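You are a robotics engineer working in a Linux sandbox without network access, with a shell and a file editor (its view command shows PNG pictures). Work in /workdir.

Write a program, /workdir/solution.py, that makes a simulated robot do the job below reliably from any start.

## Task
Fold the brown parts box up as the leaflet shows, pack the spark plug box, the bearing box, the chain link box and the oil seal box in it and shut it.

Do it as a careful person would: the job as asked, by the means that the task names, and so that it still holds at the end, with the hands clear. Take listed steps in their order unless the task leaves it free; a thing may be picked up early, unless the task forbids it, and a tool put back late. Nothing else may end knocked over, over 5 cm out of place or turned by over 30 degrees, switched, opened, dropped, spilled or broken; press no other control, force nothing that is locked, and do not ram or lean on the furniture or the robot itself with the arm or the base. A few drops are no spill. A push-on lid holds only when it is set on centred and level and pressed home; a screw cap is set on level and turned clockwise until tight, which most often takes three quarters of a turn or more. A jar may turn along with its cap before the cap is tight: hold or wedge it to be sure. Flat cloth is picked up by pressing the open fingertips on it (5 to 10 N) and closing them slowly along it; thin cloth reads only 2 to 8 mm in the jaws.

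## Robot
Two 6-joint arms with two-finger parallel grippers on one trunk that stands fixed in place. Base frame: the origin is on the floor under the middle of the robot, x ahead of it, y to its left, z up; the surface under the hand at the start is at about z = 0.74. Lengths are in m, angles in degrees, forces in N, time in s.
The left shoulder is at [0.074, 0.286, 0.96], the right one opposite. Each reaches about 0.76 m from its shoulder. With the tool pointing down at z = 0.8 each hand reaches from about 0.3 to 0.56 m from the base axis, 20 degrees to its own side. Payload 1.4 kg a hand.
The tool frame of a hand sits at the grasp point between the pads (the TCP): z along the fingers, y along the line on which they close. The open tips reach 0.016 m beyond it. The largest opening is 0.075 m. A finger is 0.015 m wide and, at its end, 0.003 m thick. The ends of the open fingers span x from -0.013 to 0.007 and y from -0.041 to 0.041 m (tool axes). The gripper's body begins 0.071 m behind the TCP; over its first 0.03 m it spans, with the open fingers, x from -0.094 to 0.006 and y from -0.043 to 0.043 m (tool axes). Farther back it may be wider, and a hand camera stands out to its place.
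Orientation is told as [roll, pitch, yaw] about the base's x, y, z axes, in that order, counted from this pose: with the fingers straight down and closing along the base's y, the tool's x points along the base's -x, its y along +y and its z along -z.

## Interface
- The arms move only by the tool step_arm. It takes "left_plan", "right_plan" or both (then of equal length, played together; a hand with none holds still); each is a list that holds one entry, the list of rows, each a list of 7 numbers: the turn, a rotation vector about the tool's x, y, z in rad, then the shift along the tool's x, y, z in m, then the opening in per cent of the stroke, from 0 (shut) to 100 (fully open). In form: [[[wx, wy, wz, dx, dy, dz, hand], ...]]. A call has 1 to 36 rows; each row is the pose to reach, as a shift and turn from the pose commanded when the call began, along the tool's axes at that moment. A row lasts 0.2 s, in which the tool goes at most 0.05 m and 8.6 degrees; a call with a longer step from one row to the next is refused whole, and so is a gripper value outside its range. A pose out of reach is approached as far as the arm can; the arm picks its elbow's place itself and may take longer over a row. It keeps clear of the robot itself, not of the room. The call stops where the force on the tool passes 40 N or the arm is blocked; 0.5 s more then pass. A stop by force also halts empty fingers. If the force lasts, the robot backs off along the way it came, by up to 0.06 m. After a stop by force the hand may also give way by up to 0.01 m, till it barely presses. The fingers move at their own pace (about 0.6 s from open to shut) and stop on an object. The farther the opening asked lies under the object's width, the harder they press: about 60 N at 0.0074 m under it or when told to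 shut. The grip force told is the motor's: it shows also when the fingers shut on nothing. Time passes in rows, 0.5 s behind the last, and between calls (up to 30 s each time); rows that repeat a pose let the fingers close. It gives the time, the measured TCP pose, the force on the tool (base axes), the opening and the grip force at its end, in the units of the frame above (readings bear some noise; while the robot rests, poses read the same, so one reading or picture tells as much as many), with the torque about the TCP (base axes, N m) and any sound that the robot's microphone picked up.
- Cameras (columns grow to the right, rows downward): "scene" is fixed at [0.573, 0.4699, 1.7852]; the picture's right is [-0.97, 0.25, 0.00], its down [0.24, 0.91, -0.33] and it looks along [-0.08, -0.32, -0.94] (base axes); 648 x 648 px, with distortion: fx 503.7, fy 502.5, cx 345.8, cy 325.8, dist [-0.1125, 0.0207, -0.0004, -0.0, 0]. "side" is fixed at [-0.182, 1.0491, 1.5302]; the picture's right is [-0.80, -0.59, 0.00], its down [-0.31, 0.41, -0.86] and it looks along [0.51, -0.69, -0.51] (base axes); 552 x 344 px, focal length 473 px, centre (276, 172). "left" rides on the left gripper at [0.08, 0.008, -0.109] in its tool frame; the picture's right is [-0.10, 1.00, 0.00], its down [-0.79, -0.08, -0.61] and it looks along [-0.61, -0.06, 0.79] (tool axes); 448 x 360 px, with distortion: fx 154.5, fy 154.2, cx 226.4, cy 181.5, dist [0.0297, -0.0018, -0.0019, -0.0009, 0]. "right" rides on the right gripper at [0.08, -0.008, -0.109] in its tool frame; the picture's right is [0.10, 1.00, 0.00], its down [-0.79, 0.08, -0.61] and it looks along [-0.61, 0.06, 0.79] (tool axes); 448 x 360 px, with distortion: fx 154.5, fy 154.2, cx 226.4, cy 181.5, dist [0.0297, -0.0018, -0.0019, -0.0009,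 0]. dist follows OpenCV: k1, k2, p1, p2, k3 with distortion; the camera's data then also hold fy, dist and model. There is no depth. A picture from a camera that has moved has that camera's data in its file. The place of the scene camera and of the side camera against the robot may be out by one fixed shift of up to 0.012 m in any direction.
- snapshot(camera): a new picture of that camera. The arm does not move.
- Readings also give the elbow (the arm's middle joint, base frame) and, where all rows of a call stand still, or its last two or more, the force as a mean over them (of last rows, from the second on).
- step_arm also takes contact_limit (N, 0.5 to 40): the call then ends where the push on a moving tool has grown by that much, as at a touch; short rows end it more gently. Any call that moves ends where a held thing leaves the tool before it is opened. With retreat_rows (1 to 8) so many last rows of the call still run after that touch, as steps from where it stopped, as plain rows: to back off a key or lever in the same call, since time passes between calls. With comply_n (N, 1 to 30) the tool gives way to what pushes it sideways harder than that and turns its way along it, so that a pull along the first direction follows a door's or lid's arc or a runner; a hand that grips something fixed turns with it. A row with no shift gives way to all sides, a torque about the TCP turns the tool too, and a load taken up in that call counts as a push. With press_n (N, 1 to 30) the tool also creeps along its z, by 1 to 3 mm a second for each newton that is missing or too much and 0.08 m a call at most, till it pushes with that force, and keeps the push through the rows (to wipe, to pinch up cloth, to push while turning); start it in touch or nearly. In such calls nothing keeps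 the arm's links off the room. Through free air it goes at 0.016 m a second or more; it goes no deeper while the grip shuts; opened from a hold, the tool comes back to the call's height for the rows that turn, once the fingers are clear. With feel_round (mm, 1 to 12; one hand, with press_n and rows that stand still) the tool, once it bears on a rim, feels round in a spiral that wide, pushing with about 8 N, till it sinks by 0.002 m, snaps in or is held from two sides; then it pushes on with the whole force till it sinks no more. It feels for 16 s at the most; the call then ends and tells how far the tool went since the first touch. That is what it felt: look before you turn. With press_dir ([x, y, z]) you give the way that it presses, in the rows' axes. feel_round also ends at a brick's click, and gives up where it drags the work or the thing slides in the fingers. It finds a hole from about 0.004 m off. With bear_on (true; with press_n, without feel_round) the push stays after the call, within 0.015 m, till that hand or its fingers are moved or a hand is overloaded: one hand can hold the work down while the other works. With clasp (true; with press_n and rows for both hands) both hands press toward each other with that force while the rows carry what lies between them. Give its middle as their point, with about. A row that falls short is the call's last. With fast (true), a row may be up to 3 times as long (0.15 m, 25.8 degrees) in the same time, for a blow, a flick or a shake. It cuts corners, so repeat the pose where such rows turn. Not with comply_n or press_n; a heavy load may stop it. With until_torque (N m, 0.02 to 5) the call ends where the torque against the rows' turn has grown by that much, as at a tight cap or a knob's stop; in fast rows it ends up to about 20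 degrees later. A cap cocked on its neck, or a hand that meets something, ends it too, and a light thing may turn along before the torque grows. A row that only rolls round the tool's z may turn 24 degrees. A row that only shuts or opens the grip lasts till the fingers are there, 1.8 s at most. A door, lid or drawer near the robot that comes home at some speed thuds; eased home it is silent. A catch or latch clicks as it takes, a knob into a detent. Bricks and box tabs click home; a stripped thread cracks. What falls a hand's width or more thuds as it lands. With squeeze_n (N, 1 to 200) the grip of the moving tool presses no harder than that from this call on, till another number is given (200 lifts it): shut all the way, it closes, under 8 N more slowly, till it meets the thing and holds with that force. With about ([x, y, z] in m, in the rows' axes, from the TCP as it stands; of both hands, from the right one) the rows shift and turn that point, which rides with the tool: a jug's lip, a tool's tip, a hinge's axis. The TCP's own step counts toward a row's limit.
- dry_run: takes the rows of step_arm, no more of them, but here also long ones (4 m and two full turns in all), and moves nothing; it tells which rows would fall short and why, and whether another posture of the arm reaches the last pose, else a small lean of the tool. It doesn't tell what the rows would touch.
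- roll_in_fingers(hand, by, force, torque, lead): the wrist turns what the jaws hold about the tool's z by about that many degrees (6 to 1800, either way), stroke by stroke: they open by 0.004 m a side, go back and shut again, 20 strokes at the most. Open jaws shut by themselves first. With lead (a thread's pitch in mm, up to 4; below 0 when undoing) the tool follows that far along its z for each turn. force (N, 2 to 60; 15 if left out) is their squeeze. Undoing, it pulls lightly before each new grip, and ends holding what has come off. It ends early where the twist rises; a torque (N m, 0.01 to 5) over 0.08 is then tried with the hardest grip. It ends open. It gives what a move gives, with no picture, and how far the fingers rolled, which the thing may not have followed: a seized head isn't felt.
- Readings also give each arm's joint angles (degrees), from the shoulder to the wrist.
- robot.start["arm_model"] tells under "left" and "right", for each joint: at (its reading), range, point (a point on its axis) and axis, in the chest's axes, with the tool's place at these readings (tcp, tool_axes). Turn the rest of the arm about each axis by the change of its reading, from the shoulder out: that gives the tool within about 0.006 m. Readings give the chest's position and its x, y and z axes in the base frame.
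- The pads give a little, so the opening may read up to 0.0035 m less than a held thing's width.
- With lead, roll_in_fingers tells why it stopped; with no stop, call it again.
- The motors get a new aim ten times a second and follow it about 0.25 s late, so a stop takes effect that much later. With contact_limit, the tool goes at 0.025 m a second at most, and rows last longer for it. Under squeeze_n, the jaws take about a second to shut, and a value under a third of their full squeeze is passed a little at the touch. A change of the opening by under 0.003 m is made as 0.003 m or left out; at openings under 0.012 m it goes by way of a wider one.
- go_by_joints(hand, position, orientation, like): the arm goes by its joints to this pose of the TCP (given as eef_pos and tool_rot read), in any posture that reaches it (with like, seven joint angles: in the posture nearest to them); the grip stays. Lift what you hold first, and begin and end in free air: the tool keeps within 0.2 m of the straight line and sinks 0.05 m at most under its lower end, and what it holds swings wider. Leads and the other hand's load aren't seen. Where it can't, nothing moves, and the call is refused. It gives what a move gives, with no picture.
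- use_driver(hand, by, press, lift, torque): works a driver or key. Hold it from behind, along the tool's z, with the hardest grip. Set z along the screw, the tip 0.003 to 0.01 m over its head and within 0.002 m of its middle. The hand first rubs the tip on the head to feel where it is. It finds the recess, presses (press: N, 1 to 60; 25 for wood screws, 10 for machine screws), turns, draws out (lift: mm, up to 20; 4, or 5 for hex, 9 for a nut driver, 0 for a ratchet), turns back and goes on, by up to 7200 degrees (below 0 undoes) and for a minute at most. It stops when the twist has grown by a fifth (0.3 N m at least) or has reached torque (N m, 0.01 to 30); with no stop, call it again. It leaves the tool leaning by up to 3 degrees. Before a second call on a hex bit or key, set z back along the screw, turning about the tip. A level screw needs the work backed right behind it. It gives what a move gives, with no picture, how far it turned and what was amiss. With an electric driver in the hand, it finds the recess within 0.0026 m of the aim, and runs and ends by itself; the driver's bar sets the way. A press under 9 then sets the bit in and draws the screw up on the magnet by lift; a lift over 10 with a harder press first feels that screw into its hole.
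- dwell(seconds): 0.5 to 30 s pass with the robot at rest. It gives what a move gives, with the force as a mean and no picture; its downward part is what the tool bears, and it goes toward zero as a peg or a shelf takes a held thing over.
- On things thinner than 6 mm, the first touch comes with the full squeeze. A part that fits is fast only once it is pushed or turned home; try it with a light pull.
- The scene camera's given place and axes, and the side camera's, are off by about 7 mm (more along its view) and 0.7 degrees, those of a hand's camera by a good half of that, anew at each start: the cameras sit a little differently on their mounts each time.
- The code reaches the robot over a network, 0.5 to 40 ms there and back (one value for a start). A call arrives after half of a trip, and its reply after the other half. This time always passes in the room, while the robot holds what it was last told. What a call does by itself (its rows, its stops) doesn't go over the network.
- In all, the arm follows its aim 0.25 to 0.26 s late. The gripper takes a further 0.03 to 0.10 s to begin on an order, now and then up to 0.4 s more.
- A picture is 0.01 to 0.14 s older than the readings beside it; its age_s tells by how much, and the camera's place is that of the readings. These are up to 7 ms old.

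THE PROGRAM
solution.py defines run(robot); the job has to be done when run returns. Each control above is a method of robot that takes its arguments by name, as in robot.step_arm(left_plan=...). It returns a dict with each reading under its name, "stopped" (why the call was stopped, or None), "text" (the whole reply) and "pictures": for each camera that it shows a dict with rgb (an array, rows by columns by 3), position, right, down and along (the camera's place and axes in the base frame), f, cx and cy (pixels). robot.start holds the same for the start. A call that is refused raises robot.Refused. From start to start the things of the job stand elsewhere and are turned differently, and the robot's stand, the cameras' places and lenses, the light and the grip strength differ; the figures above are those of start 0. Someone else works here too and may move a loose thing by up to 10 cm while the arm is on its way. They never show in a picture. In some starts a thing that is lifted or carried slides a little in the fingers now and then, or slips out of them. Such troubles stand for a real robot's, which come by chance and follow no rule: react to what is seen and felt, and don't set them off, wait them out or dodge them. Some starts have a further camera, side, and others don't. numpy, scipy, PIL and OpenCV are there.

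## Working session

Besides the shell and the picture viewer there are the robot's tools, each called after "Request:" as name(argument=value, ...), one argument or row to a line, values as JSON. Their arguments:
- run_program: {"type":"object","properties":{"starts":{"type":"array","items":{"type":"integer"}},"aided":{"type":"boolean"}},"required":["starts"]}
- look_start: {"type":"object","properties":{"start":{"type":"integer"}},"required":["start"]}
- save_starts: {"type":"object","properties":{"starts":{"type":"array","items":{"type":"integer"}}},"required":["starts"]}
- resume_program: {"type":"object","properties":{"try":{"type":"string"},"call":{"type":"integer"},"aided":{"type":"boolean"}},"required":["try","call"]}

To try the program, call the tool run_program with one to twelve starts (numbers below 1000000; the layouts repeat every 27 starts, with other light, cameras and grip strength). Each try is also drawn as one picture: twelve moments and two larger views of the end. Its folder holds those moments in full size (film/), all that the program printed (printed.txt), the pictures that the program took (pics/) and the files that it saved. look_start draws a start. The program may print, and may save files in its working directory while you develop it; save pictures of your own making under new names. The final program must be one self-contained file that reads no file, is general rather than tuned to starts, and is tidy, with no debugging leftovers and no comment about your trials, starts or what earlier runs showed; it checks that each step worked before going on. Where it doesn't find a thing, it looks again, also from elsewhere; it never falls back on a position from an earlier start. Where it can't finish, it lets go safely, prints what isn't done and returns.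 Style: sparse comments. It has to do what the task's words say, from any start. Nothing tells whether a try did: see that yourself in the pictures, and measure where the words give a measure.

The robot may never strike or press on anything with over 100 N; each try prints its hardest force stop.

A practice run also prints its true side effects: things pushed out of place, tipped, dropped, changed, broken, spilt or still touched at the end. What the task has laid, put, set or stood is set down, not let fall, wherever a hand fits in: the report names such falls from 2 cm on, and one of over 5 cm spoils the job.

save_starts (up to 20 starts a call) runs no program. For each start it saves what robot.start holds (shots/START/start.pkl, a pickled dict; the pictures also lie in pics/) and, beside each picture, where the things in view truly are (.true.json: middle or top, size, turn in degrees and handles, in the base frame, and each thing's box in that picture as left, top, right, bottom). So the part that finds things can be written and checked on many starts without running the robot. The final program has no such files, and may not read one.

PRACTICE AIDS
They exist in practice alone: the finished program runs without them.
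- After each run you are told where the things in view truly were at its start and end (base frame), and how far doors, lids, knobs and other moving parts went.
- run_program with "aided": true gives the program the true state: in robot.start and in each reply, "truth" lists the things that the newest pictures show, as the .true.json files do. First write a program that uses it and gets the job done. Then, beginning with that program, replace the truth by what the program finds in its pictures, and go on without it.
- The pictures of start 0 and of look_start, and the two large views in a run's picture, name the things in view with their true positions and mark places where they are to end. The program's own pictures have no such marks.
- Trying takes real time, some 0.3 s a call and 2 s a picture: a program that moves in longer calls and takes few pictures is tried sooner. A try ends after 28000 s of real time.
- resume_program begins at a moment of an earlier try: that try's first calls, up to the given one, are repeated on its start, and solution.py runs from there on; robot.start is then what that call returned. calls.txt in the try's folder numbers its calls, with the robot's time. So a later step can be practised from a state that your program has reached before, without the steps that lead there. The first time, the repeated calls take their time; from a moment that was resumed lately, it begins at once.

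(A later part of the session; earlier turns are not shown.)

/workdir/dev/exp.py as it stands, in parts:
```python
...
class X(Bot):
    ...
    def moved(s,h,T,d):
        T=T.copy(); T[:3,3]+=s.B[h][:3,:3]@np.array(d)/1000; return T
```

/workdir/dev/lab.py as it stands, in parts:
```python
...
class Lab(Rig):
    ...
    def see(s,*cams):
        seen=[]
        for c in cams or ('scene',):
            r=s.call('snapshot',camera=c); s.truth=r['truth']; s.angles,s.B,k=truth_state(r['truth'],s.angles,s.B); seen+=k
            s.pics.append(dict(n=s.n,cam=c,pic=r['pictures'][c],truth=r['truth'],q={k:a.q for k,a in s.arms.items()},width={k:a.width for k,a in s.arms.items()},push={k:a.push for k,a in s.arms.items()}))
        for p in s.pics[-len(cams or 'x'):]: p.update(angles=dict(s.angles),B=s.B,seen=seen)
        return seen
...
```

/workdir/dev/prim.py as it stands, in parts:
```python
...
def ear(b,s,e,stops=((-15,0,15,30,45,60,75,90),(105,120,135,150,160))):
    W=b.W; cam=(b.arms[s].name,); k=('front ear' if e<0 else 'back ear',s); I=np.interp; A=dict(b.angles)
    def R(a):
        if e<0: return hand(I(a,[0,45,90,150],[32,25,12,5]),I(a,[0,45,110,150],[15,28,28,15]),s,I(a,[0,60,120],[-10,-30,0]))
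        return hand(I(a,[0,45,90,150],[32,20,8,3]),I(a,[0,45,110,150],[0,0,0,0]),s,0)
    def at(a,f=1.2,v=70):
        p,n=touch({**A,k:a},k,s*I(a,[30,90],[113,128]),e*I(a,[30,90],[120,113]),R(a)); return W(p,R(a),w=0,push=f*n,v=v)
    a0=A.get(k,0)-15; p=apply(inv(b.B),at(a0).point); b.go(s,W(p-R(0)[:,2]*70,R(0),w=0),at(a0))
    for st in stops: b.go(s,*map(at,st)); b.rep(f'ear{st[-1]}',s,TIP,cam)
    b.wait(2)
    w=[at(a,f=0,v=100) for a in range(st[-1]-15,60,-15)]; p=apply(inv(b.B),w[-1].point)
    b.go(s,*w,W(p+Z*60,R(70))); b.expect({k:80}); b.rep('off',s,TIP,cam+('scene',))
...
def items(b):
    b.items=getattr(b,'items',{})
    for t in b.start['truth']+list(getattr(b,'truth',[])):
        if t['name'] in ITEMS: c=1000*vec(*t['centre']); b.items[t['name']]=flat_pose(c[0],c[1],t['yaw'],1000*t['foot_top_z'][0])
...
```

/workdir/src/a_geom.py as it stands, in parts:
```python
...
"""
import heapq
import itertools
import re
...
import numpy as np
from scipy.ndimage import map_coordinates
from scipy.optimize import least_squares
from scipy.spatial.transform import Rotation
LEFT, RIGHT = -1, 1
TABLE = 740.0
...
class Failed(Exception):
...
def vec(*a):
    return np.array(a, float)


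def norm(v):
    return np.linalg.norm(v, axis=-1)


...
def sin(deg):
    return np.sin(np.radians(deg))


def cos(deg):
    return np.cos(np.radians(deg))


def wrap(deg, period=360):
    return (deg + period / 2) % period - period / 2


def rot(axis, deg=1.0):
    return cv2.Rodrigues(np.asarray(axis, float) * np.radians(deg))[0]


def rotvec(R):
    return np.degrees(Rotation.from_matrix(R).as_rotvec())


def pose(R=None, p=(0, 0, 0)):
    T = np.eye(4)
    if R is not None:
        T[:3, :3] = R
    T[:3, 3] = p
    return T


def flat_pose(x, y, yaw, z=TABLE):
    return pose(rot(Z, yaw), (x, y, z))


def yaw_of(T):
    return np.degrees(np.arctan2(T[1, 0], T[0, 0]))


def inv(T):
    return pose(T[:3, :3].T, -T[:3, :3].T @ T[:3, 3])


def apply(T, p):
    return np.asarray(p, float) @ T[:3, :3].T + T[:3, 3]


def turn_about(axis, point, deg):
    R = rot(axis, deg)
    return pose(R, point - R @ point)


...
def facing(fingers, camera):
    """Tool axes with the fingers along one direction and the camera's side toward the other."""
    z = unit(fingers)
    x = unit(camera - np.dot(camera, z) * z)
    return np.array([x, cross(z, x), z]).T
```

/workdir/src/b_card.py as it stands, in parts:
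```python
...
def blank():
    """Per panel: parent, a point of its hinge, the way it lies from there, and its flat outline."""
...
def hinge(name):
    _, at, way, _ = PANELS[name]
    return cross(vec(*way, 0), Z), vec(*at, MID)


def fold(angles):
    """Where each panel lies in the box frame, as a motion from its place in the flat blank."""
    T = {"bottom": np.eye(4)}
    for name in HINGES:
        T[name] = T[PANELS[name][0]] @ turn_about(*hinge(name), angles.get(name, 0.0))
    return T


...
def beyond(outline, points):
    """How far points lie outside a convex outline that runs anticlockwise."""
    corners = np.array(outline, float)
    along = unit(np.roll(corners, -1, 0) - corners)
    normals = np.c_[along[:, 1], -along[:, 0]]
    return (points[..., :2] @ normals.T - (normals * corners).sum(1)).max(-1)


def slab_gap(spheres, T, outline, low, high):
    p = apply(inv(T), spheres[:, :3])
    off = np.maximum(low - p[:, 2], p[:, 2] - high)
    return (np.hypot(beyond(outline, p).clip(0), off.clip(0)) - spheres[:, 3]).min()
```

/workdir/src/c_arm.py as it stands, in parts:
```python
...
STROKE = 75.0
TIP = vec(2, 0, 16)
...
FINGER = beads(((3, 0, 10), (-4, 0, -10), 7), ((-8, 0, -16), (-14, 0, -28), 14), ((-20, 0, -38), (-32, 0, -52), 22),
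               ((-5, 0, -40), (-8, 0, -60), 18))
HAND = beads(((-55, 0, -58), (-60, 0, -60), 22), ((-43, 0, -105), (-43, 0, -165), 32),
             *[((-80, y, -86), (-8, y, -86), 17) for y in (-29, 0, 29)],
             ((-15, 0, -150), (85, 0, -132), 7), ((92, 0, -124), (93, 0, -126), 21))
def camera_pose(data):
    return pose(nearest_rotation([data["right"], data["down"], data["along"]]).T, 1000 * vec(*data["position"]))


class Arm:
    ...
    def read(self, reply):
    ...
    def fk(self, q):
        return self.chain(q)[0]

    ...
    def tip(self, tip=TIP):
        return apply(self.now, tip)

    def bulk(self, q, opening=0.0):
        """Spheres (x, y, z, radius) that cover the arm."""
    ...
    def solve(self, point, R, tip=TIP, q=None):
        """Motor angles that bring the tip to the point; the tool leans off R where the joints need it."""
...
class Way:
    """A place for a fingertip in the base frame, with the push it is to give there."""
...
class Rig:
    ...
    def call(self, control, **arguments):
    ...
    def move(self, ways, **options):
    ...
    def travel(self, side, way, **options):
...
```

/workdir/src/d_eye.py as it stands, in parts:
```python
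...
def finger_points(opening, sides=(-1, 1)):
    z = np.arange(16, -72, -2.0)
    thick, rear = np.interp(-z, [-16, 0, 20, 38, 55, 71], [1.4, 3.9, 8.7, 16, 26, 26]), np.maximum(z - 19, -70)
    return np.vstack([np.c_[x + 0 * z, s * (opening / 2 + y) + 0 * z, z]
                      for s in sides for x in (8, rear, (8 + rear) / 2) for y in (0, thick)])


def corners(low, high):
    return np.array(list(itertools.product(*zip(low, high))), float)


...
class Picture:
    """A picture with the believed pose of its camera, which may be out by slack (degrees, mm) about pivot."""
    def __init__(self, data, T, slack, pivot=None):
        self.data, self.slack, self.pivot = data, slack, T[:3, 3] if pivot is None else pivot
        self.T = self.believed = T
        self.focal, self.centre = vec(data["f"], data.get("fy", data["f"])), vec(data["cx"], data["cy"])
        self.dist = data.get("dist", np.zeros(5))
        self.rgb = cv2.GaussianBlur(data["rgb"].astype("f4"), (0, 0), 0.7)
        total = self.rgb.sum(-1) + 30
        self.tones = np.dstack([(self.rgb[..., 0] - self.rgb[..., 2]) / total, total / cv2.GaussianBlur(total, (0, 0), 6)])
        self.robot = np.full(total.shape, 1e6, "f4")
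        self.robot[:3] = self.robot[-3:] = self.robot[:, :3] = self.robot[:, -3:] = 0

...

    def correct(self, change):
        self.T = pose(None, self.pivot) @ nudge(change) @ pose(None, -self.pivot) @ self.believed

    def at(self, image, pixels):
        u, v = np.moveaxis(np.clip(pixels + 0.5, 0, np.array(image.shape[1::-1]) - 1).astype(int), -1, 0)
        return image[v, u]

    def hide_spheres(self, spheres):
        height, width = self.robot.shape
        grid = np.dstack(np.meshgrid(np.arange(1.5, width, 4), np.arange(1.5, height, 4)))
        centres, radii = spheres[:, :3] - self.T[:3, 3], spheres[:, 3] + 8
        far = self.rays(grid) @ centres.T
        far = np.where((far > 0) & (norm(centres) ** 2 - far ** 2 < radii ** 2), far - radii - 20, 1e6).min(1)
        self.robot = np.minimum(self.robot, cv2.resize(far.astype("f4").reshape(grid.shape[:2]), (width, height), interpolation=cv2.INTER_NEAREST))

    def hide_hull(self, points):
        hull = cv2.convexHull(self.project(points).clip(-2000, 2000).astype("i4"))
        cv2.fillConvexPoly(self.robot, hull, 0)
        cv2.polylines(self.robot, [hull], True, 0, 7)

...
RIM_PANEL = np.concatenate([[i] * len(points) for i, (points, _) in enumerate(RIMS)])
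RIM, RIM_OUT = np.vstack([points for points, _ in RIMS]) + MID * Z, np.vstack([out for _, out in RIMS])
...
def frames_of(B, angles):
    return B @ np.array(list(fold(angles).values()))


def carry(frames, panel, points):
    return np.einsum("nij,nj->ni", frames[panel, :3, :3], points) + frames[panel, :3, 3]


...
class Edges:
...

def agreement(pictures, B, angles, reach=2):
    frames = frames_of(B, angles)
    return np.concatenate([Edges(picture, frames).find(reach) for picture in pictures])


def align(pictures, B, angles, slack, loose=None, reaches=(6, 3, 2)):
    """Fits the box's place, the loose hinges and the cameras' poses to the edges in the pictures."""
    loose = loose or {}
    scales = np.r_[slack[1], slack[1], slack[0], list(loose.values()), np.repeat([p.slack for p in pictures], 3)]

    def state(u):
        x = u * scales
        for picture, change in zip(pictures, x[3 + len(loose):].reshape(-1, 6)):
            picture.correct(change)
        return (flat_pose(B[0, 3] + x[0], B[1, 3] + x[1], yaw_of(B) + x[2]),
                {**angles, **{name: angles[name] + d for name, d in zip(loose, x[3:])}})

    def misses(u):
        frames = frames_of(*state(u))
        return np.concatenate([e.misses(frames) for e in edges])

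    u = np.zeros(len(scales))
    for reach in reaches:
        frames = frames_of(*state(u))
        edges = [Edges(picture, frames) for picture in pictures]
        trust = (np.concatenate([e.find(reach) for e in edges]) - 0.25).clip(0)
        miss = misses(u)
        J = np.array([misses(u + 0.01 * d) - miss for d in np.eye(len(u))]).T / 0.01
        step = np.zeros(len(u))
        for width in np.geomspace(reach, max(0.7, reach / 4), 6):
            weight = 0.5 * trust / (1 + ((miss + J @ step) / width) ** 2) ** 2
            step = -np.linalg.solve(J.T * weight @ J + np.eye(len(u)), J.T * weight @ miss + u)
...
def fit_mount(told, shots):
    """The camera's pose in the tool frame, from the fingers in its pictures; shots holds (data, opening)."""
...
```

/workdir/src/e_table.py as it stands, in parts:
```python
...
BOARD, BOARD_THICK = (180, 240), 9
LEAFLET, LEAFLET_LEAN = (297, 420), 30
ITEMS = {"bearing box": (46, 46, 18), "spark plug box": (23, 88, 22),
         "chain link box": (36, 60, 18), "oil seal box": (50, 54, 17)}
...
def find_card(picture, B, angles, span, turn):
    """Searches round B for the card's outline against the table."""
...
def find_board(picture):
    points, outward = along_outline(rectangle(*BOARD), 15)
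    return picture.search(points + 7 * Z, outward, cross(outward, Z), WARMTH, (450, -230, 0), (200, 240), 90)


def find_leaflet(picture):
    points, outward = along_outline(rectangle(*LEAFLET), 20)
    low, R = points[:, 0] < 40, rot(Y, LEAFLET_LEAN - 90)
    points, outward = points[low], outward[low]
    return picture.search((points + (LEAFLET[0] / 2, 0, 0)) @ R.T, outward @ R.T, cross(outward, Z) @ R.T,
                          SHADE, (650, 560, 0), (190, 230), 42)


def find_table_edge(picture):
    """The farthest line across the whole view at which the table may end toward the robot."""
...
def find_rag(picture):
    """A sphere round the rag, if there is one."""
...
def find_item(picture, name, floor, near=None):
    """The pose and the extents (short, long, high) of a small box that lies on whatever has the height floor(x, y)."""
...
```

```bash
cd /workdir; python - <<'E'
import re
p='src/d_eye.py'; s=open(p).read()
s=s.replace('''        self.T = self.believed = T
''','''        self.T, self.believed, self.change = T, T, np.zeros(6)
''')
s=s.replace('''    def correct(self, change):
        self.T =''','''    def correct(self, change):
        self.change = change
        self.T =''')
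s=s.replace('''    def at(self, image, pixels):''','''    def shift_by(self, D):
        D = D @ self.T @ inv(self.believed)
        self.correct(np.r_[rotvec(D[:3, :3]), apply(D, self.pivot) - self.pivot])

    def at(self, image, pixels):''')
s=s.replace('''    u = np.zeros(len(scales))
    for reach in reaches:
        frames = frames_of(*state(u))''','''    u = np.concatenate([np.zeros(3 + len(loose)), *[picture.change for picture in pictures]]) / scales
    for reach in reaches:
        frames = frames_of(*state(u))''')
s=s.replace("def align(pictures, B, angles, slack, loose=None, reaches=(6, 3, 2)):","def align(pictures, B, angles, slack=(0.001, 0.001), loose=None, reaches=(6, 3, 2)):")
open(p,'w').write(s)
p='src/a_geom.py'; s=open(p).read()
s=s.replace("import heapq\n","").replace("from scipy.ndimage import map_coordinates\n","")
open(p,'w').write(s)
E
cat > src/f_bench.py <<'E'
from e_table import *  # build: drop

BOTH = (LEFT, RIGHT)
AHEAD = rot(Z, -90)
SWING = {"side": (0, 120), "front ear": (-50, 130), "back ear": (-50, 130), "front": (0, 96), "top": (-6, 100),
         "inner": (-6, 112), "back": (0, 96), "lid": (-10, 96), "wing": (-6, 130), "flap": (-6, 110)}
VIEWS = [(30, 20, 120, 10, 10, 0), (0, 20, 110, 30, 10, 80), (20, 40, 100, 40, 25, 0), (40, 70, 80, 5, 30, 0),
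         (10, 110, 80, 25, 20, 30), (0, -10, 80, 8, 0, 70), (30, 0, 80, 30, 10, -25)]


def hand(side, out=0, back=0, turn=0):
    """Fingers down, the hand leaning out to its own side and back toward the robot, its camera turned outward."""
    return facing((-side * np.tan(np.radians(out)), np.tan(np.radians(back)), -1), rot(Z, side * turn) @ -Y)


def outside(*distances):
    d = np.stack(np.broadcast_arrays(*distances), -1)
    return norm(d.clip(0)) + d.max(-1).clip(None, 0)


def block_gap(T, size, points):
    x, y, z = np.moveaxis(apply(inv(T), points), -1, 0)
    return outside(np.abs(x) - size[0] / 2, np.abs(y) - size[1] / 2, np.where(z > size[2], z - size[2], -99))


def apart(A, B):
    """How far the box's walls lie apart in two of its poses."""
    return norm(A[:2, 3] - B[:2, 3]) + 2 * abs(wrap(yaw_of(A) - yaw_of(B)))


def merits(pictures, B, angles):
    return vec(*[(agreement([picture], B, angles) - 0.35).sum() for picture in pictures])


def scan(pictures, B, angles, name):
    """The angle of a hinge that the pictures bear out best."""
    def best(trials):
        return max(trials, key=lambda a: merits(pictures, B, {**angles, name: a}).sum() - min(1.5, abs(a - angles[name]) / 12))

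    coarse = best([angles[name], *range(*SWING[name if name in SWING else name[0]], 5)])
    return best(coarse + np.arange(-3, 4, 1.5))


def fit_box(pictures, B, angles, unsure, loose):
    """The box's pose and angles from a rough pose; the unsure hinges are searched all through their swing."""
    for picture in pictures:
        picture.correct(np.zeros(6))
    B, _ = align(pictures[:1], B, angles, (2, 5), reaches=(5, 3, 2))
    for picture in pictures[1:]:
        align([picture], B, angles, reaches=(6, 3))
        near, change = merits([picture], B, angles), picture.change
        picture.correct(np.zeros(6))
        align([picture], B, angles, reaches=(20, 12, 6, 3))
        if merits([picture], B, angles) < near:
            picture.correct(change)
    B, angles = align(pictures, B, angles, (1, 2), dict.fromkeys(loose, 2), (4, 2))
    for name in unsure * min(2, len(unsure)):
        angles[name] = scan(pictures, B, angles, name)
    B, angles = align(pictures, B, angles, (1, 2), dict.fromkeys(unsure, 1.5), (3, 2))
    return merits(pictures, B, angles).clip(0).sum(), B, angles


class Bench(Rig):
    """What is known of the table: the box's pose B and its hinges' angles, and the things round it."""

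    def __init__(self, robot):
        super().__init__(robot)
        self.angles, self.fixed, self.packed = dict.fromkeys(HINGES, 0.0), set(), set()
        data = robot.start["pictures"]["scene"]
        self.scene = camera_pose(data)
        picture = self.picture(data=data)
        self.B, _ = find_card(picture, flat_pose(450, 150, 0), self.angles, (170, 250), 180)
        self.survey(picture)

    def way(self, point, R, tip=TIP, opening=None, push=(0, 0, 0), speed=150):
        """A way given in the box frame."""
        turn = self.B[:3, :3]
        return Way(apply(self.B, point), turn @ R, tip, opening, turn @ vec(*push), speed)

    def go(self, side, *ways, **options):
        self.move({side: ways}, **options)

    def here(self, side, tip=TIP):
        return apply(inv(self.B), self.arms[side].tip(tip))

    def park(self, *sides, farther=0):
        for s in sides:
            way = Way((240 - farther / 3, -s * (350 + farther), 950), AHEAD @ hand(s, 0, 0, 20))
            if norm(self.arms[s].tip() - way.point) > 25:
                self.travel(s, way)

    def picture(self, side=None, data=None):
        """A picture from one hand's camera or else the scene camera, with the robot masked."""
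        own = self.arms.get(side)
        camera = own.name if own else "scene"
        data = data or self.call("snapshot", camera=camera)["pictures"][camera]
        picture = Picture(data, own.now @ own.mount, (1.5, 3), own.tip()) if own else Picture(data, self.scene, (0.02, 0.5))
        for arm in self.arms.values():
            if arm is not own:
                picture.hide_spheres(arm.bulk(arm.q, arm.width))
        if own:
            for part in (finger_points(own.width, (-1,)), finger_points(own.width, (1,)), corners((-94, -60, -105), (6, 60, -68))):
                picture.hide_hull(apply(own.now, part))
        return picture

    def look(self, *sides, expect=None, span=(120, 40)):
        """Finds the box anew; expect holds the likely angles of the hinges that have moved."""
        pictures = [self.picture(side) for side in (None, *sides)]
        angles, unsure = {**self.angles, **(expect or {})}, list(expect or ())
        loose = [name for name, angle in angles.items() if angle and name not in self.fixed]
        fits = [fit_box(pictures, self.B, angles, unsure, loose)]
        found, _ = find_card(pictures[0], self.B, fits[0][2], *span)
        if apart(found, fits[0][1]) > 7:
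            fits.append(fit_box(pictures, found, angles, unsure, loose))
        merit, B, angles = max(fits, key=lambda fit: fit[0])
        if merit < 15:
            raise Failed("the box isn't seen")
        self.B, self.angles = B, angles
        return pictures

    def survey(self, picture):
        """Finds the things round the box in a scene picture."""
        self.edge, self.rag = find_table_edge(picture), find_rag(picture)
        self.leaflet, _ = find_leaflet(picture)
        seen = picture.robot.copy()
        for name, T in fold(self.angles).items():
            picture.hide_hull(apply(self.B @ T, [(x, y, 0) for x, y in PANELS[name][3]]))
        self.board, _ = find_board(picture)
        picture.robot = seen
        found = {name: find_item(picture, name, self.floor) for name in ITEMS if name not in self.packed}
        self.items = {name: item for name, item in found.items() if item}

    def floor(self, x, y):
        point = vec(x, y, TABLE)
        if block_gap(self.board, (*BOARD, BOARD_THICK), point) < 0:
            return TABLE + BOARD_THICK
        return TABLE + THICK * (beyond(PANELS["bottom"][3], apply(inv(self.B), point)) < 0)

    def clearance(self, points):
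        x, y, z = np.moveaxis(apply(inv(self.leaflet), points), -1, 0)
        gaps = [outside(z * sin(LEAFLET_LEAN) - x * cos(LEAFLET_LEAN), np.abs(y) - LEAFLET[1] / 2, z - LEAFLET[0]),
                norm(points - self.rag[:3]) - self.rag[3], block_gap(self.board, (*BOARD, BOARD_THICK), points)]
        return np.min(gaps + [block_gap(T, size, points) for T, size in self.items.values()], 0)

    def room(self, spheres):
        card = [slab_gap(spheres, self.B @ T, PANELS[name][3], 0, THICK) for name, T in fold(self.angles).items()]
        return min(super().room(spheres), (self.clearance(spheres[:, :3]) - spheres[:, 3]).min(), *card)

    def sight(self, side):
        """The hand camera's picture of the blank with its true pose fitted, if the blank shows well in it."""
        picture = self.picture(side)
        picture.shift_by(self.B @ inv(find_card(picture, self.B, self.angles, 60, 12)[0]))
        picture.slack = (8, 40)
        align([picture], self.B, self.angles, reaches=(14, 9, 5, 3, 2))
        clear = agreement([picture], self.B, self.angles)
        return picture if len(clear) > 80 and clear.mean() > 0.42 else None

    def fit_arms(self, sights, seen):
        """Fits the joints' offsets and the blank's place to sights (side, joint angles, camera pose in the box frame)."""
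        def misses(u):
            self.B, rows = flat_pose(*u[:3]), [(u[:3] - (*seen[:2, 3], yaw_of(seen))) / (20, 20, 2)]
            for s, own in zip(BOTH, u[3:].reshape(2, 9)):
                self.arms[s].offset, self.arms[s].shift = own[:6], own[6:]
                rows.append(own / np.repeat((3, 12), (6, 3)))
            for s, q, camera in sights:
                arm = self.arms[s]
                E = inv(pose(None, arm.shift) @ arm.fk(q + arm.offset) @ arm.mount) @ self.B @ camera
                E = arm.mount @ E @ inv(arm.mount)
                rows += [1.2 * rotvec(E[:3, :3]), 0.7 * (apply(E, TIP) - TIP)]
            return np.concatenate(rows)

        u = np.r_[self.B[:2, 3], yaw_of(seen) + wrap(yaw_of(self.B) - yaw_of(seen)),
                  *[np.r_[self.arms[s].offset, self.arms[s].shift] for s in BOTH]]
        misses(least_squares(misses, u, loss="soft_l1", f_scale=1.5, max_nfev=12).x)

    def calibrate(self, views):
        """Measures how the hands and the scene camera truly lie, by looking at the flat blank."""
        self.park(*BOTH)
        self.look()
        seen, sights = self.B, []
        before = [(arm, arm.offset, arm.shift) for arm in self.arms.values()]
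        for s in BOTH:
            arm, shots = self.arms[s], []
            for x, y, z, *posture in views:
                middle = np.minimum(self.B[:3, 3], (470, 170 - s * 60, TABLE))
                way = Way(middle + AHEAD @ (s * x, y, z), AHEAD @ hand(s, *posture), opening=STROKE)
                q, miss, _ = arm.solve(way.point, way.R)
                if miss > 3 or self.room(arm.bulk(q, STROKE)) < 20:
                    continue
                self.travel(s, way)
                picture = self.sight(s)
                if picture:
                    shots.append((picture.data, arm.width))
                    sights.append((s, arm.q, inv(self.B) @ picture.T))
                    if len(shots) in (1, 3, 6):
                        arm.mount = fit_mount(arm.told_mount, shots)
                    self.fit_arms(sights, seen)
            self.park(s)
        fitted, self.B = self.B, seen
        picture, = self.look()
        if apart(self.B, seen) > 4 or min(sum(sight[0] == s for sight in sights) for s in BOTH) < len(views) / 2:
            for arm, offset, shift in before:
                arm.offset, arm.shift = offset, shift
            raise Failed("the blank wasn't seen well, or has moved")
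        picture.believed, picture.slack = camera_pose(picture.data), (0.7, 12)
        picture.shift_by(fitted @ inv(self.B))
        align([picture], fitted, self.angles, reaches=(5, 3, 2, 2))
        self.scene, self.B = picture.T, fitted
        self.survey(picture)
E
cat > src/g_place.py <<'E'
from f_bench import *  # build: drop

TCP = vec(0, 0, 0)
TOOL = np.vstack([FINGER, HAND, (-43, 0, -205, 50)])


class Mover(Bench):
    """Finds a place where the hands can do a piece of work on the box, and slides the box there."""

    def card_spheres(self, margin):
        points = carry(frames_of(np.eye(4), self.angles), RIM_PANEL, RIM)[::4]
        return np.c_[points, np.full(len(points), margin)]

    def crowding(self, places, spheres, hands=False):
        """For each place (x, y, yaw), how badly these spheres of the box frame would lack room."""
        x, y, yaw = np.array(places, float).T[..., None]
        a, b, z, r = spheres.T
        points = np.dstack(np.broadcast_arrays(x + a * cos(yaw) - b * sin(yaw), y + a * sin(yaw) + b * cos(yaw), z + TABLE))
        body = np.maximum(points[..., 0] - 175, points[..., 2] - 890) if hands else np.inf
        return (r - np.minimum(self.clearance(points), body)).max(1).clip(0)

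    def strain(self, place, probes, starts):
        """How far the hands would have to lean off their postures with the box at this place."""
        B, total = flat_pose(*place), 0
        for i, (side, point, R, weight) in enumerate(probes):
            starts[i], miss, lean = self.arms[side].solve(apply(B, point), B[:3, :3] @ R, TIP, starts.get(i))
            total += miss ** 2 + weight * (lean / 3) ** 2
        return total

    def better_place(self, probes, slack):
        """The place where the hands take these postures best, unless the present one is nearly as good."""
        tools = np.vstack([np.c_[(TOOL[:, :3] - TIP) @ R.T + point, TOOL[:, 3] + 6] for _, point, R, _ in probes])
        card, starts = self.card_spheres(14), {}

        def costs(places, allowed=0):
            x, y, yaw = places.T
            lack = (self.crowding(places, card) - allowed, self.crowding(places, tools, True) - allowed, self.edge + 62 - allowed - x)
            return (np.clip(lack, 0, None) ** 2).sum(0) / 4 + (wrap(yaw + 90) / 10) ** 2 + (y / 100) ** 2 + ((x - 390) / 80) ** 2

        here = np.array([[*self.B[:2, 3], yaw_of(self.B)]])
        least, best = costs(here, 7)[0] + self.strain(here[0], probes, starts) - slack, None
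        for x in range(280, 520, 15):
            for yaw in (-90, -80, -100, -70, -110, -60, -120):
                places = np.array([(x, y, yaw) for y in range(-20, 300, 8)], float)
                cheap = costs(places) if least > ((yaw + 90) / 10) ** 2 else vec(least)
                if cheap.min() < least:
                    total = cheap.min() + self.strain(places[cheap.argmin()], probes, starts)
                    if total < least:
                        least, best = total, places[cheap.argmin()]
        return best

    def track_to(self, place):
        """Places through which the box slides to the given one, clear of what lies round it."""
        start = vec(*self.B[:2, 3], place[2] - wrap(place[2] - yaw_of(self.B)))
        line = np.linspace(start, place, int(max(norm((place - start) * (1, 1, 3.5)) / 25, 1)) + 1)
        grid = np.array(list(itertools.product(np.arange(-120, 121, 10.0), repeat=2)))
        card, hops = self.card_spheres(14), norm(grid[:, None] - grid) ** 2
        cost, came = np.where(norm(grid) == 0, 0, np.inf), []
        for x, y, yaw in line[1:]:
            places = np.c_[grid + (x, y), np.full(len(grid), yaw)]
            came.append((cost + hops).argmin(1))
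            cost = (cost + hops).min(1) + 30 * self.crowding(places, card) ** 2 + 5 * (self.edge + 50 - places[:, 0]).clip(0) ** 2
        k = norm(grid).argmin()
        for point, source in zip(line[:0:-1], came[::-1]):
            point[:2] += grid[k]
            k = source[k]
        return line

    def drag(self, track):
        """Slides the flat blank along the first part of a track, under a fingertip of each hand."""
        track = track[np.abs(track[:, 2] - track[0, 2]) <= 50]
        across = rot(Z, -track[:, 2].mean()) @ Y
        R, spots = {s: AHEAD @ hand(s, 15, 10) for s in BOTH}, {}
        for s in BOTH:
            spots[s] = THICK * Z + min((-s * r * across for r in (120, 110, 85)),
                                       key=lambda p: max(-8, min(beyond(panel[3], p) for panel in PANELS.values())))

        def at(s, place, up=0, **options):
            return Way(apply(flat_pose(*place), spots[s]) + up * Z, R[s], **options)

        for s in BOTH:
            self.travel(s, at(s, track[0], 60, opening=0))
        self.stay(*BOTH)
        ways = {s: [at(s, track[0], 10), at(s, track[0], speed=40), at(s, track[0], push=-10 * Z)] for s in BOTH}
        for s in BOTH:
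            for a, b in zip(track, track[1:]):
                ahead = at(s, b).point - at(s, a).point
                ways[s].append(at(s, b, push=8 * ahead / max(8, norm(ahead)) - 10 * Z, speed=100))
            ways[s] += [at(s, track[-1], push=-10 * Z), at(s, track[-1]), at(s, track[-1], 70)]
        self.move(ways)
        self.B = flat_pose(*track[-1])
        self.look(*BOTH)

    def stay(self, *sides):
        """Looks once more before the hands come down."""
        before = self.B
        self.look(*sides)
        if apart(before, self.B) > 20:
            raise Failed("the box has moved")

    def take_wall(self, R):
        """Grips the right side wall from above, and gives the point that is held."""
        grip = vec(96.5, 0, 39 if self.packed else 31.5)
        self.travel(RIGHT, self.way(grip + 65 * Z, R, TCP, 32))
        self.stay(RIGHT)
        wall = turn_about(*hinge(("side", RIGHT)), self.angles["side", RIGHT] - 90)
        self.go(RIGHT, *[self.way(apply(wall, grip + up * Z), wall[:3, :3] @ R, TCP, speed=100) for up in (40, 0)])
        self.go(RIGHT, *[self.way(grip, R, TCP, 0)] * 5, squeeze_n=30)
        if not 0.8 < self.arms[RIGHT].width < 7:
            raise Failed("the side wall isn't in the fingers")
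        return grip

    def leave_wall(self, grip, R):
        self.go(RIGHT, *[self.way(grip + up * Z, R, TCP, 30) for up in (0, 0, 70)], squeeze_n=200)

    def shift(self, track):
        R, ways = hand(RIGHT, 0, 8), []
        grip = self.take_wall(R)
        for place in track[1:]:
            self.B = flat_pose(*place)
            ways.append(self.way(grip, R, TCP, speed=100))
        self.go(RIGHT, *ways)
        self.leave_wall(grip, R)
        self.look(RIGHT)

    def place(self, probes, slack=8):
        """Brings the box to where the hands can take these postures; tells whether it had to be moved."""
        for strokes in range(6):
            goal = self.better_place(probes, slack + 3 * strokes)
            if goal is None:
                return strokes > 0
            if self.angles["side", RIGHT] > 60:
                self.park(LEFT)
                self.shift(self.track_to(goal))
            else:
                self.drag(self.track_to(goal))
        raise Failed("the box won't go to its place")
E
python /tmp/t7.py 045:19 055:0 2>&1 | sed -E 's/array//g; s/ +/ /g' | tail -3
```

```text
 loose = [name for name, angle in angles.items() if angle and name not in self.fixed]
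 ^^^^^^^^^^
AttributeError: 'Fake' object has no attribute 'fixed'
```

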